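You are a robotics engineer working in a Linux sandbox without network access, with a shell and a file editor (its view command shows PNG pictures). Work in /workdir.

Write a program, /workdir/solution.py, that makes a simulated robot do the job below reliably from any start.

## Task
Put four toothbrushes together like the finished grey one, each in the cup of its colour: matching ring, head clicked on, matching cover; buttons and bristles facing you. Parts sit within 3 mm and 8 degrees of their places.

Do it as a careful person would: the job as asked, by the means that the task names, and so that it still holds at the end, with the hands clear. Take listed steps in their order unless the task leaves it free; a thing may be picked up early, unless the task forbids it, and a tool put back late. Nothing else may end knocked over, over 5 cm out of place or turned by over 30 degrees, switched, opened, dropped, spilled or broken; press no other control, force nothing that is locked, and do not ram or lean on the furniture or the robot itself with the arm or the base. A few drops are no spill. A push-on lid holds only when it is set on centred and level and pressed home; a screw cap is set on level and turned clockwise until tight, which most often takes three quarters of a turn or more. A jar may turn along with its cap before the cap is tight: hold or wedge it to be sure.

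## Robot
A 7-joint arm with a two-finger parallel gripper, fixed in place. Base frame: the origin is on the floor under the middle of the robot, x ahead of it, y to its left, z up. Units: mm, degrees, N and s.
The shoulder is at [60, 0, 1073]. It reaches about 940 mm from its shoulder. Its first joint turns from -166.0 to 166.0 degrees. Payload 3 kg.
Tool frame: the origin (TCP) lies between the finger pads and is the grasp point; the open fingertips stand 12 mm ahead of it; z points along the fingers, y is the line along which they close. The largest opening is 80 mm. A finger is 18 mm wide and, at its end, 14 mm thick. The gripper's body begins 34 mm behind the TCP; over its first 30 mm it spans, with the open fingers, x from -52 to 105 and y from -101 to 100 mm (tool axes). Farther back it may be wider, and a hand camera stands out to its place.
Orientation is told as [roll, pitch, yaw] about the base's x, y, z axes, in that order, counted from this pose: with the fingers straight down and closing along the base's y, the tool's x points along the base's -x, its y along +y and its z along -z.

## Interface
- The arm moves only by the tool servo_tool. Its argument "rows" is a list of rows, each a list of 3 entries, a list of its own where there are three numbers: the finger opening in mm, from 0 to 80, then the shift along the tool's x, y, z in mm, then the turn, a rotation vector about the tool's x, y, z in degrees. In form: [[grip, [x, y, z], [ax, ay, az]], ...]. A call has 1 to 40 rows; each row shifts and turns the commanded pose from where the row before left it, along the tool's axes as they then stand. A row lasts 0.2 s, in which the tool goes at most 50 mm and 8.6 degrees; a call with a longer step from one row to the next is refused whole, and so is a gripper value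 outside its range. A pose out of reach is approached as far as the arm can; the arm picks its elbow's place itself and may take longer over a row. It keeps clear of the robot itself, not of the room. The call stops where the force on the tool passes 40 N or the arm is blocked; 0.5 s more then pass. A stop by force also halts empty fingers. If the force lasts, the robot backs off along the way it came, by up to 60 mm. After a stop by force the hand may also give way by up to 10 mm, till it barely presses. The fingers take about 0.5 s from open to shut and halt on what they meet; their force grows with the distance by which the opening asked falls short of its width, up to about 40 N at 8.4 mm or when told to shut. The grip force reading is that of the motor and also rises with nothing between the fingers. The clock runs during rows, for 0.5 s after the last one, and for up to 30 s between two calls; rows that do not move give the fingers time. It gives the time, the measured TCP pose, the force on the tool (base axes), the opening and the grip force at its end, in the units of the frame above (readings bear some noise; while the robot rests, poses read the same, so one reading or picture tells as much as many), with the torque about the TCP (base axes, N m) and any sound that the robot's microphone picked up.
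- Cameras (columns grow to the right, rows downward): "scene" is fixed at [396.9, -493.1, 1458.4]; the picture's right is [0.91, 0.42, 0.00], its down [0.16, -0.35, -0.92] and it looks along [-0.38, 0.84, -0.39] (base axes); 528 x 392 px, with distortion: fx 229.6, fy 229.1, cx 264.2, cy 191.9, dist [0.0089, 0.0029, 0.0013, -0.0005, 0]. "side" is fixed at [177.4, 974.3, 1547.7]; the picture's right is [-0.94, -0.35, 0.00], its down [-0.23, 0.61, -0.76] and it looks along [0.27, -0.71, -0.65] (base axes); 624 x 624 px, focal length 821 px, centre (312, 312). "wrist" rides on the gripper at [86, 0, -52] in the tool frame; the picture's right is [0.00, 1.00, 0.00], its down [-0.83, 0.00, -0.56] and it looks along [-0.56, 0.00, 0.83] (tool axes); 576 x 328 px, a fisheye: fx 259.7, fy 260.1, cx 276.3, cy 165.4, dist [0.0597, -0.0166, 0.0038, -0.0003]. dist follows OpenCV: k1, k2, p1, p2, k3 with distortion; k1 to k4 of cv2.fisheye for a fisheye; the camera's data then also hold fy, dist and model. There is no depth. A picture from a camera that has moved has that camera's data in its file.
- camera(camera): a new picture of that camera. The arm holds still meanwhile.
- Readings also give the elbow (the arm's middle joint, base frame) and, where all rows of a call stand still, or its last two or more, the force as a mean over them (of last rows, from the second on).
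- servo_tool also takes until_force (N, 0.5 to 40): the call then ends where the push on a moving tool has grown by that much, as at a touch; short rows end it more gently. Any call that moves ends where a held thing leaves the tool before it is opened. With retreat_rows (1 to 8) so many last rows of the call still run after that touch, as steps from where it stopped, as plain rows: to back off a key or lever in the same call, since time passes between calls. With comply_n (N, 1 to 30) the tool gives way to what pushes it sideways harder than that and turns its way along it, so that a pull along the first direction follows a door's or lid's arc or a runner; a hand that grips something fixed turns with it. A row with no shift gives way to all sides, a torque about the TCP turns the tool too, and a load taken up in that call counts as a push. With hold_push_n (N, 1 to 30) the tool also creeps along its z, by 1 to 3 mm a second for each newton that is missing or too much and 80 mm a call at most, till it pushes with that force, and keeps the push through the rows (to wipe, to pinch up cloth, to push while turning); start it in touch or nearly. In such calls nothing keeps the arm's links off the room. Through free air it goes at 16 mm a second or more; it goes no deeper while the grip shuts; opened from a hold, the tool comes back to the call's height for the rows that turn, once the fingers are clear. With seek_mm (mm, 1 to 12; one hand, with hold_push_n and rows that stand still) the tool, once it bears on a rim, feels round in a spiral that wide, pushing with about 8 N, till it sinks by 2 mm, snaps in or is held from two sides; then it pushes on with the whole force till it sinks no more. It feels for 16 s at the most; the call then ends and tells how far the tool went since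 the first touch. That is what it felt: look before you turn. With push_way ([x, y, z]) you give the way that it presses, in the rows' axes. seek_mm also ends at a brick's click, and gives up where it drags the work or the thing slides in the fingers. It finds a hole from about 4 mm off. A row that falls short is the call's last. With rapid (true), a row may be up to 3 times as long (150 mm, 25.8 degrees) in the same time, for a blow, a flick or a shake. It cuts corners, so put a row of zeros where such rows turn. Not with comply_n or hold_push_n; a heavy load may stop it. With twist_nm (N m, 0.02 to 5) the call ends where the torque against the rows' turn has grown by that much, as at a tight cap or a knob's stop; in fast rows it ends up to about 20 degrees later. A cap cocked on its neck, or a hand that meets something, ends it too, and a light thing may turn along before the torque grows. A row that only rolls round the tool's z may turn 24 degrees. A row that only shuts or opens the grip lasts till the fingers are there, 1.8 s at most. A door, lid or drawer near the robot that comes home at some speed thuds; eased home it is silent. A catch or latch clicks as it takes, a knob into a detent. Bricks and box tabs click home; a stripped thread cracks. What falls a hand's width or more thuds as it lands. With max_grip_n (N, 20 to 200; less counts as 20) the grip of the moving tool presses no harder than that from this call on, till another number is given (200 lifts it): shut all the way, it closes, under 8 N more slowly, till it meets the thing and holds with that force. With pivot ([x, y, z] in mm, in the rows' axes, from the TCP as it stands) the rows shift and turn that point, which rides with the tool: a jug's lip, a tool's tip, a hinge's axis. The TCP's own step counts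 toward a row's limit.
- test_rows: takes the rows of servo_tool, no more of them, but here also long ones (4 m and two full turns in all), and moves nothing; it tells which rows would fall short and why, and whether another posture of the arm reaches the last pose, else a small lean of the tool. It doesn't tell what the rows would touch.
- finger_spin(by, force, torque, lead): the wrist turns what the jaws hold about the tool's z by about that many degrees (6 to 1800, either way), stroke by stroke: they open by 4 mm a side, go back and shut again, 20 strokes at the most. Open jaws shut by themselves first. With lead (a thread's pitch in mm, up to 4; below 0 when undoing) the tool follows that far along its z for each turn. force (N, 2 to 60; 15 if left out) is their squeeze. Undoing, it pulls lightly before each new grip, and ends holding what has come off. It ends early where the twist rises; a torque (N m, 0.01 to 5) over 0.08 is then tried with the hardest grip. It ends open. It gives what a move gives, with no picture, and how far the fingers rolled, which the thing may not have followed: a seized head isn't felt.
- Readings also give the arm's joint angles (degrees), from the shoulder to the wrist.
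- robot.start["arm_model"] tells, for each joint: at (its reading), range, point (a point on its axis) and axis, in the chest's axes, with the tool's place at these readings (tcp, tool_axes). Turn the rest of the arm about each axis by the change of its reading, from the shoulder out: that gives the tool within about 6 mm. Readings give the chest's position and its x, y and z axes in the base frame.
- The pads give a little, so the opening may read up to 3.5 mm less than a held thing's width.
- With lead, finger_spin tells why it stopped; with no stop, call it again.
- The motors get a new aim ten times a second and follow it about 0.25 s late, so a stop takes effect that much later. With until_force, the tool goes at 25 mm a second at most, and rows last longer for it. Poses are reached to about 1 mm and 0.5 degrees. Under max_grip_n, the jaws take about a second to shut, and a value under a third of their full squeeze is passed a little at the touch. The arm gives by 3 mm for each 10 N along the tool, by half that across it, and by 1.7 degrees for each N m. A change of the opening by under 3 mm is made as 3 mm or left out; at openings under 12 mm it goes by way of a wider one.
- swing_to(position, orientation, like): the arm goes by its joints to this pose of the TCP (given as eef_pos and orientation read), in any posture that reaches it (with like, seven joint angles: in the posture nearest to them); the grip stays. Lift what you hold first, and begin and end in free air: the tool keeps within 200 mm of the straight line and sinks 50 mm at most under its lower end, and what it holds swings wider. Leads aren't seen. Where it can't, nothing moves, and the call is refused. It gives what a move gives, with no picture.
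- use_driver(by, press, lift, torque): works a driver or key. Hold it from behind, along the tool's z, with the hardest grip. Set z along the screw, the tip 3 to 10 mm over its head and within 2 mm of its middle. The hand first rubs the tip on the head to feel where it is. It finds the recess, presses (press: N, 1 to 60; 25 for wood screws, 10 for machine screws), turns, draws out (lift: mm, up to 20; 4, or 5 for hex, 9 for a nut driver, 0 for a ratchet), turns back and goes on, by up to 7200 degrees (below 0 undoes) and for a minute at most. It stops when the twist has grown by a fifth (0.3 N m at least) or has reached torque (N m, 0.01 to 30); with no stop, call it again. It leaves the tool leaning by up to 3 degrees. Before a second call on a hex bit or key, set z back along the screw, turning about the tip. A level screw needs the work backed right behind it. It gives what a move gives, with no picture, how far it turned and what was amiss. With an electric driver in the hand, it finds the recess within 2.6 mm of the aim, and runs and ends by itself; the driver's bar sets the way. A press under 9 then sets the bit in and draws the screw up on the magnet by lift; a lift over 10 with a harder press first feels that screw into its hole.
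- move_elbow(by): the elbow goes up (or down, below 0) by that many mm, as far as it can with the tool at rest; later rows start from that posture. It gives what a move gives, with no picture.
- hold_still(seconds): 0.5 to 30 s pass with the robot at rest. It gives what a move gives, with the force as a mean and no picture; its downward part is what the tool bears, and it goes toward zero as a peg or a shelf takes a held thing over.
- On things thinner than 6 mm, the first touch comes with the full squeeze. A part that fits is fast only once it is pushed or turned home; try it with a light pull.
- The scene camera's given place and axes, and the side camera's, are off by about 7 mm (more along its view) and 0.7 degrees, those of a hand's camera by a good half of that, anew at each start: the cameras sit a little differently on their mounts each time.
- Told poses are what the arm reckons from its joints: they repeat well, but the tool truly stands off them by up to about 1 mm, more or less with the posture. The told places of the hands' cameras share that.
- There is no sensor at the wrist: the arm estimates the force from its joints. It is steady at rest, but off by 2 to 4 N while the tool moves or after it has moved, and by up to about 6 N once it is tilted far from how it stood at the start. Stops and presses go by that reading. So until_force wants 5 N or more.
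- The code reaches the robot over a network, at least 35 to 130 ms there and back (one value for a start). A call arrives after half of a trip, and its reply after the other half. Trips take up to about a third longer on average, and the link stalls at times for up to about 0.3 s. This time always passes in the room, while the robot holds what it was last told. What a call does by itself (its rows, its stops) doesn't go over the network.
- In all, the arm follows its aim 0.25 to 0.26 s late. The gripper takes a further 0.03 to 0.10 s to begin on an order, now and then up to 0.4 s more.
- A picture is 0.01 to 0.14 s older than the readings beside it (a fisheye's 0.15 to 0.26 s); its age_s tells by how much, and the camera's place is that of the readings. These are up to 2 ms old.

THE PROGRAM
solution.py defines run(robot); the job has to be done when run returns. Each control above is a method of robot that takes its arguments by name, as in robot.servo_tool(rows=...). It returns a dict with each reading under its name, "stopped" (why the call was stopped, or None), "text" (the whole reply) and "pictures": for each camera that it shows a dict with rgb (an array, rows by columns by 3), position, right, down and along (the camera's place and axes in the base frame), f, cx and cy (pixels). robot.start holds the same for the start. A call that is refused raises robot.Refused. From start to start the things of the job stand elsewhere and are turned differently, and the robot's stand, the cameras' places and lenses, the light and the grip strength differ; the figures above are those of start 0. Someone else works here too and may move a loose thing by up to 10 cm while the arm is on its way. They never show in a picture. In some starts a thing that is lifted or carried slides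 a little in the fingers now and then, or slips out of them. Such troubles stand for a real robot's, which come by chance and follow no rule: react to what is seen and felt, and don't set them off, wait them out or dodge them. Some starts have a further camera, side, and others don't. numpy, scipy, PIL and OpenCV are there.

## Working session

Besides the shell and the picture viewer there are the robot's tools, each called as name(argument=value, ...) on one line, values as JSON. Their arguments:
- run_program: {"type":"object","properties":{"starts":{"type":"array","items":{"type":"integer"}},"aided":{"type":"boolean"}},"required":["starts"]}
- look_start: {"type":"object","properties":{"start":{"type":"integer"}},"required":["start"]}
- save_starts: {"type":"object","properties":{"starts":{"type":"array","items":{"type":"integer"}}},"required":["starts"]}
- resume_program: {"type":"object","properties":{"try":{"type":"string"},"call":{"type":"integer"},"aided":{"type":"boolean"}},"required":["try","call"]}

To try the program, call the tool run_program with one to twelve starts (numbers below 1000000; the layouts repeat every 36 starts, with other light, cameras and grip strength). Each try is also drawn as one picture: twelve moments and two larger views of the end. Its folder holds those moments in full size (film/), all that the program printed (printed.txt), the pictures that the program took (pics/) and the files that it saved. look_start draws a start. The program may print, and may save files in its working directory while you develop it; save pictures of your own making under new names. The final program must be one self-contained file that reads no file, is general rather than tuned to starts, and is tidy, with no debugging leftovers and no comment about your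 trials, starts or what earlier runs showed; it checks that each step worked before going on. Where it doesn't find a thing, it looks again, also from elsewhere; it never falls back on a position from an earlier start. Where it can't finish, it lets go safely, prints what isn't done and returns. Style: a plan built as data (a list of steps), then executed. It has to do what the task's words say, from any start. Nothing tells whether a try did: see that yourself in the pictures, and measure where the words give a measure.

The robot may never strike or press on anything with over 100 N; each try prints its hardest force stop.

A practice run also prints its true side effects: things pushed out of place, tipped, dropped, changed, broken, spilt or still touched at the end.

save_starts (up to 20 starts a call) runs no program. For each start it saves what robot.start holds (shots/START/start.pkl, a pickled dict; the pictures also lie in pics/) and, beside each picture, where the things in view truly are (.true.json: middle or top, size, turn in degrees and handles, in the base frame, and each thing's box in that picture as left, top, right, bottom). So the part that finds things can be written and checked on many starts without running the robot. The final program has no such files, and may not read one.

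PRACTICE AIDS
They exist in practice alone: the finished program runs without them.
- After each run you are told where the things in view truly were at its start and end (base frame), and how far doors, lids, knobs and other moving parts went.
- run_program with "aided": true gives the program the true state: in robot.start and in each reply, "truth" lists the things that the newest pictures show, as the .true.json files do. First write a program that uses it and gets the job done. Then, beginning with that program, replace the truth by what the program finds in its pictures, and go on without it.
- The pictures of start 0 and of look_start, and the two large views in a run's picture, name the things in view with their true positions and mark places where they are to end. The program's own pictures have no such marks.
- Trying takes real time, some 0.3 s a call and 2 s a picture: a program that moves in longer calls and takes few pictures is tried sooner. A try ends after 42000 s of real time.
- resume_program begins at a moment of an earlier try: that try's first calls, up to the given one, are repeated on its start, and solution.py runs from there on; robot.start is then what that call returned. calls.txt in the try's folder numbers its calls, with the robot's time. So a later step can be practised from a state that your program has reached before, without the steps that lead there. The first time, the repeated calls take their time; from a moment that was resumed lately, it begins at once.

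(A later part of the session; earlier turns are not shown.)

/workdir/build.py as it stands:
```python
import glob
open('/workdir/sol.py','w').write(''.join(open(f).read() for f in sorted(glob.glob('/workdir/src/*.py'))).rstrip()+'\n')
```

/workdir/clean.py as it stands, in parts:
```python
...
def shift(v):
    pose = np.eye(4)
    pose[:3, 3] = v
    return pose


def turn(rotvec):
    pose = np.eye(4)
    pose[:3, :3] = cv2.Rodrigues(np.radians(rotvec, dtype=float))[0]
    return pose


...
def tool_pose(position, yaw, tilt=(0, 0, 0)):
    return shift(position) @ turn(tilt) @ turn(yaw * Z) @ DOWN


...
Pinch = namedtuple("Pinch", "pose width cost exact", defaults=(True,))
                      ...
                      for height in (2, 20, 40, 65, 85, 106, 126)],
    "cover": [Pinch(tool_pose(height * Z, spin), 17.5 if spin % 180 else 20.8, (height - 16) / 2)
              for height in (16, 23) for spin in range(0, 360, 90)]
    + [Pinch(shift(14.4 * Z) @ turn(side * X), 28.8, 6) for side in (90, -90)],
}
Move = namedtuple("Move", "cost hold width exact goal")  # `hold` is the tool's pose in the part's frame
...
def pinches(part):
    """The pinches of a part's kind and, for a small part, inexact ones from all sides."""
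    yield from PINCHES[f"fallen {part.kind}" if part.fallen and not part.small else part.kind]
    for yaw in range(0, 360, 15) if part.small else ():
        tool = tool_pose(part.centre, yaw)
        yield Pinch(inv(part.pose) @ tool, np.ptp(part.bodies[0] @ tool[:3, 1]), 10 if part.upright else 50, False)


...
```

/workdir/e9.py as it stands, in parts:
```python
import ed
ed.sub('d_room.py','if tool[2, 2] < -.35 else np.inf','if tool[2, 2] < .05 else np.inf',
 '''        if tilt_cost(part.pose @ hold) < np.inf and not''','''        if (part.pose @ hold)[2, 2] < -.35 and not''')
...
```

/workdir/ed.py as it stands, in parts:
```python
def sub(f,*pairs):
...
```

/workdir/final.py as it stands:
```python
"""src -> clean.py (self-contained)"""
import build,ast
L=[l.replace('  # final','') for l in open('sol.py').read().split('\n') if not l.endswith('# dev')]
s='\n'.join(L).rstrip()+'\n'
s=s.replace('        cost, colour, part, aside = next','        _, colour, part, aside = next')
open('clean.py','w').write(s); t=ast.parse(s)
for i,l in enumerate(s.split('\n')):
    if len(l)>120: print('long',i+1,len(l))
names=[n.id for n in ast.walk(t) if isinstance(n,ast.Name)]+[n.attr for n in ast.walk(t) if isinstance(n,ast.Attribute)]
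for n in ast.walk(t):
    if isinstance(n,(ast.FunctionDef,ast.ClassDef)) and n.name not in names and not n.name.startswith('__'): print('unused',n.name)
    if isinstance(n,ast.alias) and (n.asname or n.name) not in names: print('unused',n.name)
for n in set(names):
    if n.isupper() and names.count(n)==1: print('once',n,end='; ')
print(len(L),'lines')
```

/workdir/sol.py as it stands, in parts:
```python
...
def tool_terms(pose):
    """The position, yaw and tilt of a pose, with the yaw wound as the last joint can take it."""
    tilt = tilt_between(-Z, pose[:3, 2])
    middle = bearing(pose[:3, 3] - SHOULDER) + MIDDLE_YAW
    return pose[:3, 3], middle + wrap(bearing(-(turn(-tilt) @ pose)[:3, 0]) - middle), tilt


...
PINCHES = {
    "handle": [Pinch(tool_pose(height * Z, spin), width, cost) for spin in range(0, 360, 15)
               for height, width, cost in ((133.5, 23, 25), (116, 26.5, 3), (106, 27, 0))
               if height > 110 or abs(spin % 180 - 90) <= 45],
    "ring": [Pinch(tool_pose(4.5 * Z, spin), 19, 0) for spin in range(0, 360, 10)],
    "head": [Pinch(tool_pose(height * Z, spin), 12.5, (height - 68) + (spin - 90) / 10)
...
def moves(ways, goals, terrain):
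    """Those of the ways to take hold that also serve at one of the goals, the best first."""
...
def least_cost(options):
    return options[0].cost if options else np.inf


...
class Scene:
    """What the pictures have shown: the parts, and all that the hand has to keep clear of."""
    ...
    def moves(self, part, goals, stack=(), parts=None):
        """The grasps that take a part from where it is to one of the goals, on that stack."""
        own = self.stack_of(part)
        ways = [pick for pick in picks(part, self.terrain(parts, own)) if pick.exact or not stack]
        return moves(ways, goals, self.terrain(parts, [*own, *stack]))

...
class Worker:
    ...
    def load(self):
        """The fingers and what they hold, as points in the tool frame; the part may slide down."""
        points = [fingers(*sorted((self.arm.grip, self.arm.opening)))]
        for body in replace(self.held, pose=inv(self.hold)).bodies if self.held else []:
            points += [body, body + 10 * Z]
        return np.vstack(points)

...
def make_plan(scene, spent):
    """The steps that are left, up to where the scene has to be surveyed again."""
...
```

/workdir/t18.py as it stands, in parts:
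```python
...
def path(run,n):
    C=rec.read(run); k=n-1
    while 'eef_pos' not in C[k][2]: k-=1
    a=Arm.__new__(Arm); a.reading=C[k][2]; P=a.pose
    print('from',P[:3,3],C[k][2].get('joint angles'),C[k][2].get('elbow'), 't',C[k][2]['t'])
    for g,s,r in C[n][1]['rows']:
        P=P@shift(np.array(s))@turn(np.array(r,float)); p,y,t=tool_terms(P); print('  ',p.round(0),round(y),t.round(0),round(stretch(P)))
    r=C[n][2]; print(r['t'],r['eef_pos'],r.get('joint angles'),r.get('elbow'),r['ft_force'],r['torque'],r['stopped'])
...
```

```bash
cd /workdir && sed -n 1,330p src/f_work.py
```

```text
# ---------------------------------------------------------------- the skills

HOVER = 50  # the hand pauses this far above a grasp or a seat
TOUCH = 6


class Worker:
    """Carries out the steps of a plan."""

    def __init__(self, robot):
        self.arm = Arm(robot)
        self.scene = Scene(self.arm)
        self.held = self.hold = None  # the part in the fingers, and the tool's pose in its frame
        self.width = 0  # what the fingers read with that hold
        self.faults = []

    # -- getting about

    def load(self):
        """The fingers and what they hold, as points in the tool frame; the part may slide down."""
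        points = [fingers(*sorted((self.arm.grip, self.arm.opening)))]
        for body in replace(self.held, pose=inv(self.hold)).bodies if self.held else []:
            points += [body, body + 10 * Z]
        return np.vstack(points)

    def travel(self, goal):
        if not self.held:
            self.arm.unwind()
        self.arm.keep_elbow_up()
        front = -self.scene.frame[:3, 1]
        try:
            self.arm.move(*self.scene.terrain().route(self.arm.pose, goal, self.load(), front, self.scene.worktop))
        except Setback:
            self.scene.blocked.append(goal)
            raise

    def in_sight(self, part, tool, terrain):
        lens = (tool @ self.scene.camera.mount)[:3, 3]
        return terrain.gaps(np.linspace(part.centre, lens, 60)[8:])[3] > 0

    def look_at(self, part, yaws, offset=HOVER * Z):
        """A close picture of a part, from whichever of the yaws gives the best view."""
        terrain, around = self.scene.terrain(), self.scene.terrain(without=self.scene.stack_of(part))
        options = []
        for yaw in yaws:
            tool = tool_pose(part.centre + offset, yaw)
            for _ in range(3):
                tool = within_reach(tool)
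                tool[2, 3] = max(tool[2, 3], terrain.safe_height(tool, self.load()))
            flaws = terrain.failures(tool) + (not self.in_sight(part, tool, around))
            turned_back = abs(wrap(tool_terms(tool)[1] - yaw))
            options.append((norm(tool[:3, 3] - part.centre) + 3 * turned_back + 300 * flaws, tool))
        self.travel(min(options, key=lambda option: option[0])[1])
        return self.scene.look()

    def find_front(self, handle):
        """Go round a standing handle until its button is seen; gives that view."""
        for side in (0, 70, 140, -70, -140):
            yaw = bearing(self.scene.frame[:3, 1]) + side
            view = self.look_at(handle, [yaw], 95 * Z - 60 * heading(yaw))
            face(handle, [view])
            if handle.faced:
                handle.pose = handle.pose @ turn(spin_error(handle, view) * Z)
                return view
        raise Setback("its button is not seen")

    # -- picking up

    def choose(self, part, goals, stack=()):
        for move in self.scene.moves(part, goals, stack)[:20]:
            stops = [shift(height * Z) @ pose @ move.hold for pose in (part.pose, move.goal)
                     for height in (HOVER, 0, HOVER)]
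            if self.arm.can_reach(*stops):
                self.arm.grip = move.width + 2 * GAP
                return move
        raise Setback("there is no room to grasp it")

    def fetch(self, part, goals, stack=()):
        """Look at a part closely and lift it in a grasp that suits one of the goals; gives that goal."""
        move = self.choose(part, goals(), stack)
        across, fan = np.array([70, -70, 110, -110]), np.array([0, 25, -25])
        if part.upright:
            sides = [tool_terms(part.pose @ move.hold)[1] + across]
        else:
            sides = [bearing(part.axis) + turns for turns in (fan, across, fan + 180)]
        views = [self.look_at(part, yaws) for yaws in sides]
        around = self.scene.terrain(without=[part])
        for _ in range(3):
            grasp = part.pose @ move.hold
            self.travel(shift(HOVER * Z) @ grasp)
            views.append(self.scene.look())
            settle(part, views)
            if part.kind == "head" and part.upright:
                self.scene.square_up(part, views)
            clear = [view for view in views if self.in_sight(part, view.tool, around)] or views
            if rate(part, clear[-1:]) < FOUND / 2:
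                raise Setback("it is not where it was")
            if is_near(grasp, part.pose @ move.hold, 4, 8):
                break
            move = self.choose(part, goals(), stack)
        else:
            raise Setback("its pose stays unclear")
        print("   grasp", round(move.cost), round(move.hold[2, 3]), [(round(t[1]), round(norm(t[2]))) for t in (tool_terms(part.pose @ move.hold), tool_terms(move.goal @ move.hold))])  # dev
        self.pinch(part, move)
        # Closing has centred the part between the pads and squared it to them.
        slip = (inv(part.pose @ move.hold) @ self.arm.pose)[:3, 3] * (1, 0, 1)
        self.held, self.hold, self.width = part, move.hold @ shift(slip), self.arm.opening
        self.scene.loose.remove(part)
        self.lift()
        if self.has_slid():
            self.let_go(part.pose)
            raise Setback("it slid in the fingers")
        self.check_hold(self.scene.look())
        return move.goal

    def lift(self):
        """Lift the held part and, near the worktop's edge, draw it in as far as there is room."""
        terrain, load, clear = self.scene.terrain(), self.load(), shift(20 * Z) @ self.arm.pose
        ends = [shift(length * heading(angle)) @ clear for length in (0, 15, 30, 45) for angle in range(0, 360, 30)]
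        ends.sort(key=lambda end: -min(depth_inside(self.scene.worktop, end[:3, 3]), 40))
        roomy = (end for end in ends if all(terrain.clearance(pose, load) > 4 for pose in between(clear, end, 5, 5)))
        end = next(roomy, clear) if self.held.small else clear
        self.arm.move(clear, end, shift((HOVER - 20) * Z) @ end, step=12)

    def pinch(self, part, move):
        grasp = part.pose @ move.hold
        if all(self.arm.lower(shift(height * Z) @ grasp, TOUCH) + height > 3 for height in (25, 0, 0)):
            self.scene.blocked.append(grasp)
            raise Setback("something is in the way of the fingers")
        self.arm.set_grip(0, GENTLE if part.small else FIRM)
        for _ in range(3):  # a head that is caught askew comes round with each new grip
            if part.kind == "head" and part.upright and self.arm.opening >= move.width:
                self.arm.set_grip(move.width + 2 * GAP)
                self.arm.set_grip(0, FIRM)
        least = move.width - 1.8 if part.kind == "cover" and move.exact else move.width * .4
        print("   w", self.arm.opening)  # dev
        if not least < self.arm.opening < move.width + 2.2:
            raise Setback(f"the fingers closed to {self.arm.opening:.0f} mm")

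    def has_slid(self):
        """A handle tapers towards its top, so the opening tells whether it has slid down, and how far."""
        if self.held.kind != "handle" or self.held.fallen or self.arm.opening > self.width - 1.2:
            return False
        self.width = self.arm.opening
        self.hold = moved_to(self.hold, np.interp(self.width, (10, 23), (160, 124)) * Z)
        print("   slid", self.width)  # dev
        return True

    def check_hold(self, view):
        """See how the part sits in the fingers now; it may have slid down or swung. Tells whether
        it seems askew beyond that."""
        if self.arm.opening < EMPTY:
            raise Setback("it slipped out of the fingers")
        expected = replace(self.held, pose=view.tool @ inv(self.hold))
        if expected.kind == "handle" or expected.tint == "pale":
            return self.has_slid()
        poses = [shift(-slide * Z) @ expected.pose for slide in np.arange(0, min(expected.shape.size[2], 30), 4)]
        axes = turn(tilt_between(view.tool[:3, 2], -Z)) @ view.tool
        trials = [replace(expected, pose=pose) for pose in poses]
        fit(trials, [view], (.1, .1, 2, .05, 1, .05), (8, 5, 3, 2, 2), axes, held=True)
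        seen = best_of(trials)
        fits_better = seen.match > max(FOUND / 3, 1.5 * rate(expected, [view], held=True))
        if fits_better and norm(seen.foot - expected.foot) > 1.5:
            print("   hold", round(seen.match, 2), round(rate(expected, [view], held=True), 2), ((seen.foot - expected.foot) @ axes[:3, :3]).round(1), rotvec_of(inv(view.tool) @ seen.pose @ self.hold).round(1))  # dev
            self.hold = inv(seen.pose) @ view.tool
        return seen.small and seen.match < FOUND

    # -- putting down

    def release(self, twist=0):
        self.held = None
        self.arm.set_grip(self.arm.opening + 2 * GAP)
        if twist:
            self.arm.move(shift(1.5 * Z) @ self.arm.pose @ turn(twist * Y))
        self.arm.rise(HOVER)

    def slide_on(self, seat, entry):
        """Lower the held part onto its seat; where it lands on the rim, feel around for the way in."""
        front = bearing(-self.scene.frame[:3, 1])
        around = [radius * heading(front + angle) for radius in (2, 4) for angle in range(0, 360, 120 // radius)]
        if self.held.kind == "handle":  # its foot can swing far along the pads
            swing = unit(np.cross((seat @ self.hold)[:3, 1], Z))
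            around = [length * swing for length in (3, -3, 6, -6, 9, -9, 12, -12, 15, -15)] + around
        self.arm.lower(shift((entry + 6) * Z) @ seat @ self.hold, TOUCH)
        home, depths = 3, itertools.chain([3], itertools.repeat(8))  # what glides on freely needs only a touch
        if self.held.kind == "cover":  # it fits loosely and settles by itself, so it is not pressed on the head
            home, depths = 5, itertools.repeat(-3)
        for attempt, offset in enumerate([0 * X] * 2 + around):
            for enough, depth in zip((home, entry - 7), depths):
                short = self.arm.lower(shift(offset - depth * Z) @ seat @ self.hold, TOUCH + 2) - depth
                print("   short", round(short, 1))  # dev
                if short < enough:
                    return
            if attempt:
                self.arm.move(shift(offset + (short + 4) * Z) @ seat @ self.hold, step=4)
            elif self.check_hold(self.scene.look()):
                break
        raise Setback("it does not go on")

    def click(self):
        """Press down, harder and harder, until a click is heard; tells whether it is."""
        for force in (20, 28, 34):
            self.arm.lower(shift(-28 * Z) @ self.arm.pose, force)
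            print("   push", force, self.arm.sounds)  # dev
            if "snap" in self.arm.sounds or "click" in self.arm.sounds:
                return True
        return False

    def sits_right(self, part, view):
        seen = replace(part)
        freedom = (.2, .2, 20, .02, .02, 30) if part.small else (.5, .5, .5, .02, .02, .02)
        fit([seen], [view], freedom, WIDE)
        error = inv(part.pose) @ seen.pose
        print("   seen", round(seen.match, 2), error[:3, 3].round(1), rotvec_of(error).round(0))  # dev
        return seen.match > FOUND / 3 and abs(error[2, 3]) < 3 and norm(rotvec_of(error)) < 8

    def is_twisted(self, cover, view):
        seen = replace(cover)
        fit([seen], [view], (20, 20, .2, 2, .02, 30), WIDE, cover.pose)
        print("   twist", round(seen.match, 2), rotvec_of(inv(cover.pose) @ seen.pose).round(1))  # dev
        return seen.match > FOUND and abs(rotvec_of(inv(cover.pose) @ seen.pose)[2]) > 3

    def leave(self, part):
        """Let go of a part on its seat and look at it. A cover that turns as it settles is pinched square again."""
        grasp = self.arm.pose
        for attempt in range(3):
            if attempt:
                self.arm.lower(grasp, TOUCH)
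                self.arm.set_grip(0)
            self.release()
            view = self.scene.look()
            if part.kind != "cover" or not self.is_twisted(part, view):
                break
        return view

    def put_down(self, spot):
        self.travel(shift(HOVER * Z) @ spot @ self.hold)
        self.check_hold(self.scene.look())
        if not self.held.small and replace(self.held, pose=spot).upright:
            self.slide_on(spot, STANDS[self.held.kind][1])
        self.let_go(spot)

    def let_go(self, spot):
        part = self.held
        for twist in (0, 15, -15):  # to wipe off what clings to a pad
            if self.arm.lower(shift(-8 * Z) @ spot @ self.hold, TOUCH) > 11:
                self.arm.lower(shift(-8 * Z) @ spot @ self.hold, TOUCH)
            self.release(twist)
            if not (part.small and self.arm.feels_something()):
                break
        self.arm.set_grip(self.width + 2 * GAP)
        part.pose = levelled(replace(part, pose=spot)).pose
        self.scene.loose.append(part)

    # -- the steps

    def explore(self):
        self.scene.explore()

    def review(self):
        self.withdraw()
        self.scene.review()

    def fit_on(self, part, colour):
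        stack = self.scene.stacks[colour]
        if part.kind == "handle" and not part.faced:
            self.find_front(part)
        seat = self.fetch(part, lambda: seats(part, stack[-1]), stack)
        self.travel(shift(HOVER * Z) @ seat @ self.hold)
        view = self.scene.look()
        self.check_hold(view)
        if part.kind in ("ring", "head"):
            seat = shift(self.scene.track(stack, view)) @ seat
        self.arm.sounds = ""
        self.slide_on(seat, part.shape.entry)
        if self.arm.opening < EMPTY:
            raise Setback("it slipped out of the fingers")
        if part.kind == "head" and not self.click():
            self.faults.append(f"the {colour} brush's head has not clicked")
        part.pose = part.seat_on(stack[-1])
        if not self.sits_right(part, self.leave(part)):
            raise Setback("it is not seen in its place")
        stack.append(part)

    def square(self, colour):
        """Turn a handle in its cup, a little at a time, until its button faces the robot."""
        cup, handle, *_ = stack = self.scene.stacks[colour]
        for _ in range(12):
            self.scene.track(stack, self.find_front(handle))
            spin = rotvec_of(inv(cup.pose) @ handle.pose)[2]
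            print("   spin", round(spin, 1))  # dev
            if abs(spin) < 4.5:
                return
            goal = handle.pose @ turn(-np.clip(spin, -20, 20) * Z)
            move = self.choose(handle, [Goal(0, goal)])
            self.travel(shift(HOVER * Z) @ handle.pose @ move.hold)
            self.pinch(handle, move)
            self.arm.move(goal @ move.hold)
            handle.pose = goal
            self.release()
        self.faults.append(f"the {colour} brush does not face the front")

    def set_aside(self, part):
        """Stand a part on a free spot of the board; a small one may take several goes."""
        for _ in range(3):
            self.put_down(self.fetch(part, partial(self.scene.resting_poses, part)))
            if part.upright or not (part.small and self.scene.can_stand_up(part)):
                return

    def inspect(self, colour):
        """Note what a brush lacks, or that it no longer stands right."""
        stack = self.scene.stacks[colour]
        if KINDS[len(stack):]:
            self.faults.append(f"the {colour} brush lacks its {', '.join(KINDS[len(stack):])}")
        elif not self.sits_right(stack[-1], self.look_at(stack[-1], [bearing(self.scene.frame[:3, 1])])):
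            self.faults.append(f"the {colour} brush stands askew")

    def put_back(self):
        if self.held and self.arm.feels_something():
            self.put_down(self.held.pose)

    def withdraw(self):
        """Set down whatever is still held, open the fingers and go up over everything."""
        if self.held and self.arm.opening > EMPTY:
            self.arm.lower(shift(-self.arm.height_over(self.scene.frame) * Z) @ self.arm.pose, TOUCH)
        self.held = None
        if self.arm.grip == 0:
            self.arm.set_grip(self.arm.opening + 2 * GAP)
        position, yaw, _ = tool_terms(self.arm.pose)
        self.travel(within_reach(tool_pose(np.append(position[:2], self.scene.frame[2, 3] + 290), yaw)))
```

```bash
cd /workdir && sed -n 330,700p src/f_work.py
```

```text
        self.travel(within_reach(tool_pose(np.append(position[:2], self.scene.frame[2, 3] + 290), yaw)))
        self.arm.grip = 80.0


# ---------------------------------------------------------------- the plan

# `purpose` is the colour of a brush and the kind of part that it is about to get.
Step = namedtuple("Step", "action arguments purpose", defaults=((), None))
Option = namedtuple("Option", "cost colour part aside")
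EASY = 20  # a move that costs more is worth avoiding
PATIENCE = 12  # so many steps may be spent on one purpose
LAG = .8  # each brush is built so many parts behind its neighbour, which leaves room for the hand


def best_option(scene, stack, worlds):
    """The easiest way to get a brush its next part. `worlds` has the parts as they stand before each
    fit so far, and `aside` tells before which of those the part is to be set aside, if at all."""
    colour = stack[0].colour
    options = [Option(np.inf, colour, None, None)]
    choice = [part for part in scene.loose if part in worlds[-1] and is_next(part, stack)]
    for part in sorted(choice, key=lambda part: norm(part.foot - stack[0].foot)):
        # What lies behind the rack is better fetched before the brushes wall it in.
        delays = 6 * scene.is_behind_rack(part) * np.arange(len(worlds)).clip(max=5)
        if part.upright:
            cost = least_cost(scene.moves(part, seats(part, stack[-1]), stack, worlds[-1])) + delays[-1]
            options.append(Option(cost, colour, part, None))
            if cost < EASY:
                break
        if part.small or not part.upright or options[-1].cost == np.inf:
            earliest = 0 if part.small or not part.upright else len(worlds) - 1
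            for moment in reversed(range(earliest, len(worlds))):
                cost = least_cost(picks(part, scene.terrain(worlds[moment], [part]))) + delays[moment]
                options.append(Option(cost + EASY + part.upright * moment / 4, colour, part, moment))
    return min(options, key=lambda option: option.cost)


def make_plan(scene, spent):
    """The steps that are left, up to where the scene has to be surveyed again."""
    stacks = {colour: list(stack) for colour, stack in scene.stacks.items()}
    worlds, stages = [scene.parts], []
    hemmed_in = [part.colour for part in scene.loose if part.kind == "handle" and part.fallen
                 and not (scene.is_behind_rack(part) or scene.can_stand_up(part))]

    def urgency(stack):
        """A fallen handle that is hemmed in, or a part that gives trouble, waits until the board is emptier."""
        colour, kind = stack[0].colour, KINDS[len(stack)]
        troubles = spent[colour, kind] // (2 if kind == "cover" else 4)
        return len(stack) + LAG * list(stacks).index(colour) + 2 * troubles + 2.5 * (colour in hemmed_in)

    while due := [stack for stack in stacks.values()
                  if KINDS[len(stack):] and spent[stack[0].colour, KINDS[len(stack)]] < PATIENCE]:
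        due.sort(key=urgency)
        options = (best_option(scene, stack, worlds) for stack in due)
        nothing = Option(np.inf, due[0][0].colour, None, None)
        cost, colour, part, aside = next((option for option in options if option.part), nothing)
        stack = stacks[colour]
        purpose = colour, KINDS[len(stack)]
        print(f"{colour[0]}{purpose[1][:2]}:{cost:.0f}" + ("" if aside is None else f"@{aside}"), end=" ")  # dev
        stages.append([])
        review = Step(Worker.review, (), purpose)
        if part is None:
            return sum(stages, []) + [review]
        if aside is not None:
            stages[aside].insert(0, Step(Worker.set_aside, (part,), purpose))
            if not part.small:
                return sum(stages[:aside], []) + [stages[aside][0], review]
        if part.kind == "head":
            stages[-1].append(Step(Worker.square, (colour,), purpose))
        stages[-1].append(Step(Worker.fit_on, (part, colour), purpose))
        stack.append(replace(part, pose=part.seat_on(stack[-1])))
        worlds.append([stack[-1] if other is part else other for other in worlds[-1]])
    return sum(stages, [])


def execute(plan, worker, spent):
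    """Carry out steps until one goes wrong; tells whether all went well."""
    print()  # dev
    for action, arguments, purpose in plan:
        spent[purpose] += 1
        print(action.__name__, *arguments, worker.arm.robot.n)  # dev
        try:
            action(worker, *arguments)
        except (Setback, worker.arm.robot.Refused) as trouble:
            print("SETBACK", worker.arm.robot.n, action.__name__.replace("_", " "), *arguments[:1], "-", trouble)  # dev
            print("Setback in", action.__name__.replace("_", " "), *arguments[:1], "-", trouble)  # final
            return False
    return True


def run(robot):
    worker, spent = Worker(robot), Counter()
    if not any(execute([Step(Worker.explore)], worker, spent) for _ in range(2)):
        print("Not done: the parts were not found.")
        return
    while plan := make_plan(worker.scene, spent):
        if not execute(plan, worker, spent):
            execute([Step(Worker.put_back)], worker, spent)
            execute([Step(Worker.review)], worker, spent)
    for step in [Step(Worker.inspect, (colour,)) for colour in worker.scene.stacks] + [Step(Worker.withdraw)]:
        execute([step], worker, spent)
    for fault in worker.faults:
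        print(f"Not done: {fault}.")
```

```bash
cd /workdir && grep -ln "make_plan" t*.py; cat ed.py; echo ----; cat dv.py; echo ----; cat $(grep -ln "make_plan" t*.py | sort -V | tail -1)
```

```text
t24.py
t25.py
t26.py
t60.py
t72.py
t9.py
def sub(f,*pairs):
    f='/workdir/src/'+f; s=open(f).read()
    for a,b in zip(pairs[::2],pairs[1::2]):
        if isinstance(a,tuple):
            i=s.index(a[0]); j=s.index(a[1],i+1) if a[1] else len(s); s=s[:i]+b+s[j:]
        else:
            assert s.count(a)==1,(s.count(a),a); s=s.replace(a,b)
    open(f,'w').write(s)
----
"""dev helpers on recordings"""
import build,sys,time,pickle,glob,rec
from sol import *
import sol
np.set_printoptions(suppress=True,linewidth=200,precision=2,legacy='1.25')
L=pickle.load(open('/workdir/layouts.pkl','rb'))
def cmp(p,s,truth=None):
    c=p.foot+p.axis*(165.5/2 if p.kind=='handle' else p.shape.size[2]/2)
    if p.kind=='head': c=c-p.pose[:3,1]*2.5
    T=[t for t in (truth or L[s%36]) if p.kind in t['name']]
    if not T: return c
    t=min(T,key=lambda t:norm(t['centre']-c)); return '%s tilt %.0f/%d yaw %.0f/%d'%((c-t['centre']).round(1),np.degrees(np.arccos(min(1,p.axis[2]))),t['tilt'],bearing(p.pose[:3,0]),t['yaw'])
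def overlay(v,p,size=50,k=6,held=False,reach=2):
    c=v.project(p.centre); o=c-size/2
    im=cv2.warpAffine(v.rgb,np.array([[k,0,-o[0]*k],[0,k,-o[1]*k]],float),(int(size*k),int(size*k)),flags=cv2.INTER_CUBIC)
    for col,piece in [(p.tint,b) for b in p.shape.pieces+(p.shape.extras if p.tint=='pale' else [])]+[m[:2] for m in p.shape.marks if p.kind=='head' and facing(p,m,v)>.3]:
        P,q,n=v.outline(apply(p.pose,piece)); e,ok=v.edges(q,n,col,reach); w=held|((P-p.foot)@p.axis>p.shape.hidden)
        for a,b,f,ww in zip(q,q+e[:,None]*n,ok,w):
            cv2.circle(im,((a-o)*k).astype(int),1,(255,255,255) if ww else (0,0,0),-1)
            if f and ww: cv2.circle(im,((b-o)*k).astype(int),1,(255,0,0),-1)
    return im
def save(rows,f='/workdir/v/s.png'):
    from PIL import Image
    rows=[np.hstack(r) if isinstance(r,list) else r for r in rows]; w=max(r.shape[1] for r in rows)
    Image.fromarray(np.vstack([np.pad(r,((0,0),(0,w-r.shape[1]),(0,0))) for r in rows])).save(f)
def scene(run,stop=None):
    sc=Scene(Arm(rec.Player(run,stop))); sc.seen=[]; look=sc.look
    def lk(): v=look(); v.n=sc.arm.robot.n; sc.seen.append(v); return v
    sc.look=lk; return sc
def hmap(t,k=1):
    H=t.layers[...,0]-t.layers.min(); im=cv2.applyColorMap(np.clip(16*H**.5,0,255).astype(np.uint8),cv2.COLORMAP_TURBO)[...,::-1]
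    im=cv2.warpAffine(np.ascontiguousarray(im.transpose(1,0,2)[::-1]),cv2.getRotationMatrix2D((500,500),45,1),(1000,1000))[240:760,110:890]
    return cv2.resize(im,None,fx=k,fy=k)
def explored(run,fresh=False):
    """(scene after explore, {call: View}, calls)"""
    import os; f=run+'/sc.pkl'
    if fresh or not os.path.exists(f):
        sc=scene(run); sc.explore(); del sc.look,sc.seen; [v._tints.clear() for v in sc.first_sight[0]]; sc.arm=None; pickle.dump(sc,open(f,'wb'))
    sc=pickle.load(open(f,'rb')); C=rec.read(run); V={}; w=80
    for i,(n,kw,r) in enumerate(C):
        w=r.get('gripper_width',w)
        if n=='camera': V[i]=View(r['pictures']['wrist'],w,sc.camera); V[i].truth=r.get('truth')
    return sc,V,C
def get(sc,name): return [p for p in sc.parts if str(p)==name][0]
def replay(run,stop):
    """the worker as it was when call `stop` was due (cached)"""
    import os; f=f'{run}/w{stop}.pkl'
    if not os.path.exists(f):
        keep=[]; init=Worker.__init__
        def spy(s,r): init(s,r); keep.append(s)
        Worker.__init__=spy
        if os.path.exists('hack.py'): exec(open('hack.py').read(),sol.__dict__)
        try: sol.run(rec.Player(run,stop))
        except rec.End as e: print('end',e)
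        w=keep[0]; w.arm.robot=None; [v._tints.clear() for v in w.scene.first_sight[0]]; pickle.dump(w,open(f,'wb'))
    return pickle.load(open(f,'rb'))
def show(p,w,n=3): return [(round(x.cost),x.hold[:3,3].round(0),[(round(t[1]), round(norm(t[2]))) for t in [tool_terms(g@x.hold) for g in (p.pose,x.goal) if g is not None]]) for x in w[:n]]
----
from dv import *
import os
for run in sorted(glob.glob('runs/038_start*')):
    if not os.path.exists(run+'/rec.pkl'): continue
    sc,V,C=explored(run)
    print(run,[str(p) for p in sc.loose if sc.is_behind_rack(p)])
    print([l for l in open(run+'/log.txt') if l.startswith('bha')][0].strip())
    make_plan(sc,Counter()); print()
```

```bash
cd /workdir && cat src/c_arm.py
```

```text
# ---------------------------------------------------------------- the arm

DOWN = turn(180 * Y)  # the tool with its fingers down, at no yaw
SHOULDER = np.array([60.0, 0.0, 1073.0])
MIDDLE_YAW = 45  # the yaw, counted from the arm's bearing, with the last joint at mid-range
GENTLE, FIRM = 20, 200  # limits of the grip
EMPTY = 1.5  # shut fingers read less than this


class Setback(Exception):
    """Something did not go as it should."""


def tool_pose(position, yaw, tilt=(0, 0, 0)):
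    return shift(position) @ turn(tilt) @ turn(yaw * Z) @ DOWN


def tool_terms(pose):
    """The position, yaw and tilt of a pose, with the yaw wound as the last joint can take it."""
    tilt = tilt_between(-Z, pose[:3, 2])
    middle = bearing(pose[:3, 3] - SHOULDER) + MIDDLE_YAW
    return pose[:3, 3], middle + wrap(bearing(-(turn(-tilt) @ pose)[:3, 0]) - middle), tilt


def between(start, goal, step, swing):
    """Poses on the straight way to a goal, at most `step` mm and about `swing` degrees apart."""
    first, last = tool_terms(start), tool_terms(goal)
    length, yaw, tilt = (norm(b - a) for a, b in zip(first, last))
    count = int(max(length / step, np.hypot(yaw + tilt / 3, tilt) / swing)) + 1
    return [tool_pose(*(a + (b - a) * k / count for a, b in zip(first, last))) for k in range(1, count + 1)]


def wrist_and_elbow(pose, sway=0.0):
    """Roughly where the wrist and the elbow are for a tool pose, with the elbow up or swayed aside."""
    along = pose[:3, 2]
    back = pose[:3, 3] - 207 * along
    elbow = SHOULDER + 300 * Z
    for _ in range(2):
        wrist = back + 88 * unit(elbow - back - along * (along @ (elbow - back)))
        span, way = norm(wrist - SHOULDER), unit(wrist - SHOULDER)
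        out = np.clip((span ** 2 + 327 ** 2 - 393 ** 2) / (2 * span), -327, 327)
        up = unit(Z - way * way[2] + sway * (way[1] * X - way[0] * Y))
        elbow = SHOULDER + out * way + np.sqrt(327 ** 2 - out ** 2) * up
    return wrist, elbow


def stretch(pose):
    """How far the wrist is from the shoulder; the arm is straight at 720 mm."""
    return norm(wrist_and_elbow(pose)[0] - SHOULDER)


def comfortable(pose):
    """Whether the arm holds this pose well inside its reach and its joints' ranges."""
    wrist, elbow = wrist_and_elbow(pose)
    forearm = unit(wrist - elbow) @ pose[:3, :3]
    position, yaw, _ = tool_terms(pose)
    rolls = wrap(np.array([bearing(-forearm), yaw - bearing(position - SHOULDER)]) - MIDDLE_YAW)
    return 260 < norm(wrist - SHOULDER) < 695 and abs(rolls).max() < 146 and forearm[2] < .94


def leftward(place):
    """What lies at a place is easiest for the arm to stand up with its top pointing this way."""
    return heading(bearing(place - SHOULDER) + 85)


def within_reach(pose):
    """The pose, drawn in towards the robot and turned back as far as the arm needs."""
    position, yaw, tilt = tool_terms(pose)
    middle = bearing(position - SHOULDER) + MIDDLE_YAW
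    pose = tool_pose(position, np.clip(yaw, middle - 138, middle + 138), tilt)
    while stretch(pose) > 680:
        pose = shift(5 * unit((SHOULDER - position) * (1, 1, 0))) @ pose
    return pose


class Arm:
    def __init__(self, robot):
        self.robot = robot
        self.reading = robot.start
        self.grip = self.opening
        self.squeeze = GENTLE
        self.sounds = ""

    @property
    def pose(self):
        pose = shift(self.reading["eef_pos"])
        pose[:3, :3] = Rotation.from_euler("xyz", self.reading["orientation"], degrees=True).as_matrix()
        return pose @ DOWN

    @property
    def opening(self):
        return float(np.clip(self.reading["gripper_width"], 0, 80))

    def _rows(self, goals, step, swing):
        poses = [self.pose]
        for goal in goals:
            if len(poses) == 1 or not np.allclose(poses[-1], goal):
                poses += between(poses[-1], goal, step, swing) + [goal]
        changes = [inv(a) @ b for a, b in zip(poses, poses[1:])]
        return [[self.grip, change[:3, 3].tolist(), rotvec_of(change).tolist()] for change in changes]

    def _still(self, count):
        return [[self.grip, [0, 0, 0], [0, 0, 0]]] * count

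    def _send(self, rows, **options):
        """Run rows; tells whether they were stopped."""
        for first in range(0, len(rows), 40):
            self.reading = self.robot.servo_tool(rows=rows[first:first + 40], max_grip_n=self.squeeze, **options)
            self.sounds += str(self.reading.get("heard") or "")
            if self.reading["stopped"] or "out of reach" in self.reading["text"]:
                return True
        return False

    def can_reach(self, *goals):
        return "would fall short" not in self.robot.test_rows(rows=self._rows(goals, 300, 60))

    def move(self, *goals, step=40):
        """Go through free air and come to rest."""
        if self._send(self._rows(goals, step, 8) + self._still(2)):
            raise Setback(f"the arm fell short ({self.reading['stopped'] or 'out of reach'})")

    def lower(self, goal, force):
        """Line up over a goal and go slowly down to it, or until a touch of that force.
        Tells how far above the goal the tool ends."""
        lined_up = shift(max(self.height_over(goal) - 2, 0) * Z) @ goal
        self._send(self._rows([lined_up, goal], 4, 2), until_force=force)
        return self.height_over(goal)

    def height_over(self, pose):
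        return self.pose[2, 3] - pose[2, 3]

    def rise(self, height):
        self.move(shift(height * Z) @ self.pose, step=12)

    def set_grip(self, opening, squeeze=GENTLE):
        self.grip, self.squeeze = float(min(opening, 80)), squeeze
        if self._send(self._still(4)):  # the jolt of the first touch can halt the fingers
            self._send(self._still(4))

    def feels_something(self):
        """Shut the fingers; tells whether there is anything between them."""
        self.set_grip(0, self.squeeze)
        return self.opening > EMPTY

    def unwind(self):
        """An upper arm that has rolled over comes back only with the hand drawn in, high up."""
        if abs(self.reading["joint angles"][2]) > 85:
            print("   unwind", self.reading["joint angles"])  # dev
            ahead = bearing(self.pose[:3, 3] - SHOULDER)
            drawn_in = tool_pose(SHOULDER + 400 * heading(ahead) + 120 * Z, ahead)
            with suppress(Setback):
                self.rise(-self.height_over(drawn_in))
            self.move(drawn_in)
            for _ in range(2):
                self.reading = self.robot.move_elbow(by=100)

    def keep_elbow_up(self):
        usual = wrist_and_elbow(self.pose)[1]
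        if norm(usual - self.reading["elbow"]) > 70:
            print("   elbow", round(norm(usual - self.reading["elbow"])), end=" ")  # dev
            self.reading = self.robot.move_elbow(by=float(max(usual[2] - self.reading["elbow"][2], 0) + 20))
            print(round(norm(usual - self.reading["elbow"])))  # dev
```

```bash
cd /workdir && ls runs/*/sc.pkl | wc -l; ls runs/*/sc.pkl | tr '\n' ' '; grep -n "def moves" -A22 src/e_scene.py; nproc
```

```text
66
runs/010_start13/sc.pkl runs/010_start19/sc.pkl runs/010_start23/sc.pkl runs/012_start3/sc.pkl runs/013_start3/sc.pkl runs/014_start5/sc.pkl runs/014_start6/sc.pkl runs/014_start7/sc.pkl runs/014_start9/sc.pkl runs/015_start11/sc.pkl runs/015_start2/sc.pkl runs/015_start7/sc.pkl runs/015_start9/sc.pkl runs/019_start11/sc.pkl runs/019_start2/sc.pkl runs/019_start9/sc.pkl runs/020_start0/sc.pkl runs/020_start1/sc.pkl runs/020_start19/sc.pkl runs/020_start34/sc.pkl runs/020_start8/sc.pkl runs/022_start0/sc.pkl runs/022_start1/sc.pkl runs/022_start26/sc.pkl runs/023_start10/sc.pkl runs/023_start12/sc.pkl runs/023_start14/sc.pkl runs/023_start15/sc.pkl runs/023_start16/sc.pkl runs/023_start17/sc.pkl runs/023_start4/sc.pkl runs/023_start41/sc.pkl runs/023_start42/sc.pkl runs/023_start43/sc.pkl runs/023_start47/sc.pkl runs/023_start49/sc.pkl runs/024_start12/sc.pkl runs/024_start14/sc.pkl runs/024_start15/sc.pkl runs/024_start18/sc.pkl runs/024_start20/sc.pkl runs/024_start21/sc.pkl runs/024_start47/sc.pkl runs/024_start49/sc.pkl runs/025_start24/sc.pkl runs/025_start33/sc.pkl runs/026_start22/sc.pkl runs/026_start27/sc.pkl runs/026_start30/sc.pkl runs/027_start18/sc.pkl runs/027_start20/sc.pkl runs/027_start27/sc.pkl runs/027_start3/sc.pkl runs/027_start30/sc.pkl runs/027_start35/sc.pkl runs/028_start11/sc.pkl runs/028_start26/sc.pkl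 runs/028_start32/sc.pkl runs/028_start35/sc.pkl runs/028_start5/sc.pkl runs/028_start9/sc.pkl runs/029_start110/sc.pkl runs/029_start112/sc.pkl runs/029_start121/sc.pkl runs/029_start124/sc.pkl runs/029_start125/sc.pkl 257:    def moves(self, part, goals, stack=(), parts=None):
258-        """The grasps that take a part from where it is to one of the goals, on that stack."""
259-        own = self.stack_of(part)
260-        ways = [pick for pick in picks(part, self.terrain(parts, own)) if pick.exact or not stack]
261-        return moves(ways, goals, self.terrain(parts, [*own, *stack]))
262-
263-    def missing(self):
264-        """The kind and colour of each part whose place is not known."""
265-        wanted = Counter((kind, "white" if kind == "head" else colour)
266-                         for kind in ("handle", "cover", "ring", "head") for colour in COLOURS)
267-        return list((wanted - Counter((part.kind, part.colour) for part in self.parts)).elements())
268-
269-    def free_places(self, kind, tint, views):
270-        """Where something of a tint and about a part's size shows that is not accounted for."""
271-        points, size = self.area(3, np.arange(-12, 45, 3)), SHAPES[kind].size
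272-        places = peaks(votes(views, points, [tint])[0], points, (0, size[0] / 2), min(size))
273-        return [place for place in places
274-                if not self.is_explained(place, partial(votes, points=place[None], colours=[tint]))]
275-
276-    def is_explained(self, place, share_in):
277-        """Whether a known part is at a place, or the tint showed there when all parts were elsewhere."""
278-        views, parts = self.first_sight
279-        return is_taken(place, self.parts) or views and share_in(views) > .5 and not is_taken(place, parts, 12)
2
```

```bash
cd /workdir && cat > t90.py <<'E'
from dv import *
import os,io,contextlib
runs=[os.path.dirname(f) for f in sorted(glob.glob('runs/0[23]*/sc.pkl'))][::-1]
seen=set(); tot=Counter()
base=list(sol.PINCHES['cover'])
for run in runs:
    s=int(run.split('start')[1])%36
    if s in seen: continue
    try: sc=pickle.load(open(run+'/sc.pkl','rb'))
    except Exception as e: print(run,'load',e); continue
    if not hasattr(sc,'blocked'): sc.blocked=[]
    try:
        out=[]
        calls=[]
        om=Scene.moves
        def spy(self,part,goals,stack=(),parts=None):
            if part.kind=='cover': calls.append((part,goals,list(stack),list(parts)))
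            return om(self,part,goals,stack,parts)
        Scene.moves=spy
        sol.PINCHES['cover']=base
        with contextlib.redirect_stdout(io.StringIO()): make_plan(sc,Counter())
        Scene.moves=om
        for c in calls:
            r=[]
            for w in (17.5,20.8,28.8):
                sol.PINCHES['cover']=[p for p in base if p.width==w]
                m=sc.moves(*c)
                r.append('%3.0f'%least_cost(m)+(' (%4d,%2d)'%(tool_terms(m[0].goal@m[0].hold)[1],norm(tool_terms(m[0].goal@m[0].hold)[2])) if m else '          '))
            out.append(c[0].colour[0]+' '+' '.join(r[:2]))
        print(s,' | '.join(out),flush=True); seen.add(s)
    except Exception as e:
        Scene.moves=om; print(run,repr(e))
E
timeout 550 python t90.py
```

```text
17 b  10 (  45, 0)   7 ( -44, 0) | y inf           inf           | p inf           inf          
16 b  16 (  45, 9) inf           | y  19 (  45, 9)  31 ( 135, 9) | p  10 (  45, 0)  10 ( 135, 0) | t  27 ( 225,29)   9 ( 135, 0)
13 b inf           inf           | y inf            11 ( 135, 0) | p  10 (  45, 0)  18 ( 135, 0) | t  10 (  45, 0)   6 ( 135, 0)
4 y  10 (  45, 0)  32 ( -44,29) | p inf           inf           | t  10 (  45, 0)  10 ( 135, 0)
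2 b inf            31 ( -44, 9) | y  10 (  45, 0)  29 ( -44,29) | p  10 (  45, 0)   7 ( 135, 0)
9 b   8 (  45, 0)  17 ( 135, 0) | y inf           inf           | p  10 (  45, 0) inf           | t  10 (  45, 0)   9 ( 135, 0)
5 b inf           inf           | y   8 (  45, 0)   7 ( -44, 0) | p  10 (  45, 0)   9 ( 135, 0) | t  10 (  45, 0)   6 ( 135, 0)
35 b  11 (  45, 0)  18 ( 135, 0) | y inf            26 ( -44,29) | p  10 (  45, 0)   6 ( 135, 0) | t inf           inf          
32 b  10 (  45, 0) inf           | y inf           inf           | p  10 (  45, 0)   6 ( 135, 0) | t  10 (  45, 0)  10 ( 135, 0)
26 b inf            20 ( -44,19) | p  10 (  45, 0)  10 ( 135, 0) | t inf           inf          
11 b inf           inf           | p  10 (  45, 0)   6 ( 135, 0)
30 b  22 (  44,19)  27 ( -45,19) | y  10 (  44, 0)  10 ( 134, 0) | p  10 (  44, 0)   7 ( 134, 0) | t  10 (  44, 0)   6 ( 134, 0)
3 b  10 (  45, 0)   8 ( 135, 0) | y  10 (  45, 0)  11 ( 135, 0) | p  11 (  45, 0)   7 ( 135, 0) | t  11 (  45, 0)   6 ( 135, 0)
27 b  24 (  45, 9) inf           | y  10 (  45, 0)   6 ( 135, 0) | p  10 (  45, 0)   6 ( 135, 0) | t  10 (  45, 0)   9 ( 135, 0)
20 b  10 (  45, 0)   6 ( 135, 0) | y inf           inf           | p inf           inf           | t inf           inf          
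18 b inf            17 ( 135,19) | y  28 (  45,29)  12 ( 135, 0) | p  11 (  45, 0)   8 ( 135, 0) | t  10 (  45, 0)   6 ( 135, 0)
22 b inf             9 ( -44, 0) | y inf             6 ( 135, 0) | p inf           inf           | t  10 (  45, 0)  10 ( 135, 0)
33 b  10 (  45, 0)  10 ( 135, 0) | y  10 (  45, 0)  19 ( -44,19) | p  10 (  45, 0)   6 ( 135, 0) | t  11 (  45, 0)   6 ( 135, 0)
24 b inf           inf           | y inf            31 ( 134, 0) | p inf            65 ( -45,19)
21 b  27 (  45,19)  10 ( -44, 0) | y  10 (  45, 0)  10 ( 135, 0) | t   6 (  45, 0)   7 ( 135, 0)
15 b  10 (  45, 0)   7 ( -44, 0) | y  12 (  45, 0)  12 ( 135, 0) | p  10 (  45, 0)   6 ( 135, 0) | t inf           inf          
14 b inf           inf           | y  11 (  45, 0) inf           | p  10 (  45, 0)   6 ( 135, 0) | t inf           inf          
12 b  10 (  45, 0)  10 ( -44, 0) | y  10 (  45, 0)  34 ( 135,29) | p  10 (  45, 0)  12 ( 135, 0) | t  10 (  45, 0)  10 ( 135, 0)/workdir/t90.py:9: DeprecationWarning: Pickle, copy, and deepcopy support will be removed from itertools in Python 3.14.
  try: sc=pickle.load(open(run+'/sc.pkl','rb'))
```

```bash
cd /workdir && python - <<'E'
import ed
ed.sub('d_room.py',
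'''    "cover": [Pinch(tool_pose(height * Z, spin), 17.5 if spin % 180 else 20.8, (height - 16) / 2)
              for height in (16, 23) for spin in range(0, 360, 90)]
    + [Pinch(shift(14.4 * Z) @ turn(side * X), 28.8, 6) for side in (90, -90)],
''',
'''    "cover": [Pinch(tool_pose(height * Z, spin + half), width, cost + (height - 16) / 2) for height in (16, 23)
              for spin, width, cost in ((0, 20.8, 0), (90, 17.5, 6)) for half in (0, 180)]
    + [Pinch(shift(14.4 * Z) @ turn(side * X), 28.8, 8) for side in (90, -90)],
''')
E
python build.py && python final.py && cp clean.py solution.py && wc -l solution.py && python -c "import solution" && grep -n "def resting_poses" -A45 src/e_scene.py && grep -n "def can_stand_up" -A12 src/e_scene.py
```

```text
unused run
once BORDER_REPLICATE; once MORPH_TOPHAT; once INTER_LINEAR; once MORPH_ELLIPSE; 1830 lines
1829 solution.py
362:    def resting_poses(self, part):
363-        """Goals for a part on the emptiest spots of the board, or a free peg: upright if the hand can."""
364-        others = [body for other in self.parts if other is not part for body in other.bodies]
365-        others = np.vstack(others + self.fixtures + [stack[0].foot + 230 * Z for stack in self.stacks.values()])
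366-        spots = np.array([spot for spot in self.area(20, (0,)).reshape(-1, 3) if depth_inside(self.board, spot) > 25])
367-        room = np.array([(norm((others - spot)[:, :2], axis=1) - (others - spot)[:, 2] / 3).min() for spot in spots])
368-        spots, count = spots[np.argsort(-room)], np.clip((room > 18).sum(), 1, 6)
369-        pegs = [peg for peg in self.pegs if not is_taken(peg, set(self.loose) - {part}, 8)]
370-        terrain, up = self.terrain(without=[part]), part.pose[2, :3]
371-        lean = norm(tilt_between(up, Z + 1e-6 * X))
372-        sides = [X, Y, -X, -Y] if lean > 150 else [unit(np.cross(up, Z))]
373-        goals = []
374-        for (angle, cost), side, spin in itertools.product(SET_DOWN[part.kind], sides, range(0, 360, 30)):
375-            placed = replace(part, pose=turn(spin * Z) @ turn(min(angle, lean) * side))
376-            pose = shift(-np.append(placed.centre[:2], min(body[:, 2].min() for body in placed.bodies))) @ placed.pose
377-            places = pegs if part.kind == "head" and placed.upright else spots[:count]
378-            if placed.fallen and not part.small:
379-                places = [spot for spot in spots if self.lies_clear(replace(part, pose=shift(spot) @ pose), terrain)]
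380-            for place in places[:6]:
381-                astray = 1 - placed.axis @ leftward(place)
382-                goals.append(Goal(cost + 15 * astray * placed.fallen, shift(place) @ pose))
383-        return goals
384-
385-    def can_stand_up(self, part):
386-        """Whether one move brings a part onto its foot."""
387-        return any(move.goal[2, 2] > .5 for move in self.moves(part, self.resting_poses(part))[:1])
388-
389-
385:    def can_stand_up(self, part):
386-        """Whether one move brings a part onto its foot."""
387-        return any(move.goal[2, 2] > .5 for move in self.moves(part, self.resting_poses(part))[:1])
388-
389-
```

```bash
cd /workdir && grep -n "SET_DOWN =" -B3 -A4 src/*.py; python - <<'E'
import ed
ed.sub('d_room.py','28.8, 8)','28.8, 12)','10 if part.upright else 50','16 if part.upright else 50')
E
python build.py && python final.py && cp clean.py solution.py && diff <(cat bak/src052/d_room.py) src/d_room.py; mkdir -p bak/src056 && cp src/*.py bak/src056/; ls hack.py
```

```text
src/e_scene.py-6-STANDS = {"handle": (18, 16), "head": (2, 12)}  # radius and height of the holders and pegs on the board
src/e_scene.py-7-
src/e_scene.py-8-# The leans at which a part may be let go, and their costs: from a small one it rights itself.
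src/e_scene.py:9:SET_DOWN = {"handle": ((0, 0), (90, 90)), "ring": ((0, 0), (35, 3), (48, 10), (90, 60)),
src/e_scene.py-10-            "head": ((0, 0), (90, 90)), "cover": ((0, 0), (13, 3), (20, 12), (90, 60), (120, 63))}
src/e_scene.py-11-
src/e_scene.py-12-
src/e_scene.py-13-def is_seen(part, views):
unused run
once BORDER_REPLICATE; once MORPH_TOPHAT; once INTER_LINEAR; once MORPH_ELLIPSE; 1830 lines
120,122c120,122
<     "cover": [Pinch(tool_pose(height * Z, spin), 17.5 if spin % 180 else 20.8, (height - 16) / 2)
<               for height in (16, 23) for spin in range(0, 360, 90)]
<     + [Pinch(shift(14.4 * Z) @ turn(side * X), 28.8, 6) for side in (90, -90)],
---
>     "cover": [Pinch(tool_pose(height * Z, spin + half), width, cost + (height - 16) / 2) for height in (16, 23)
>               for spin, width, cost in ((0, 20.8, 0), (90, 17.5, 6)) for half in (0, 180)]
>     + [Pinch(shift(14.4 * Z) @ turn(side * X), 28.8, 12) for side in (90, -90)],
165c165
<         yield Pinch(inv(part.pose) @ tool, np.ptp(part.bodies[0] @ tool[:3, 1]), 10 if part.upright else 50, False)
---
>         yield Pinch(inv(part.pose) @ tool, np.ptp(part.bodies[0] @ tool[:3, 1]), 16 if part.upright else 50, False)ls: cannot access 'hack.py': No such file or directory
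```

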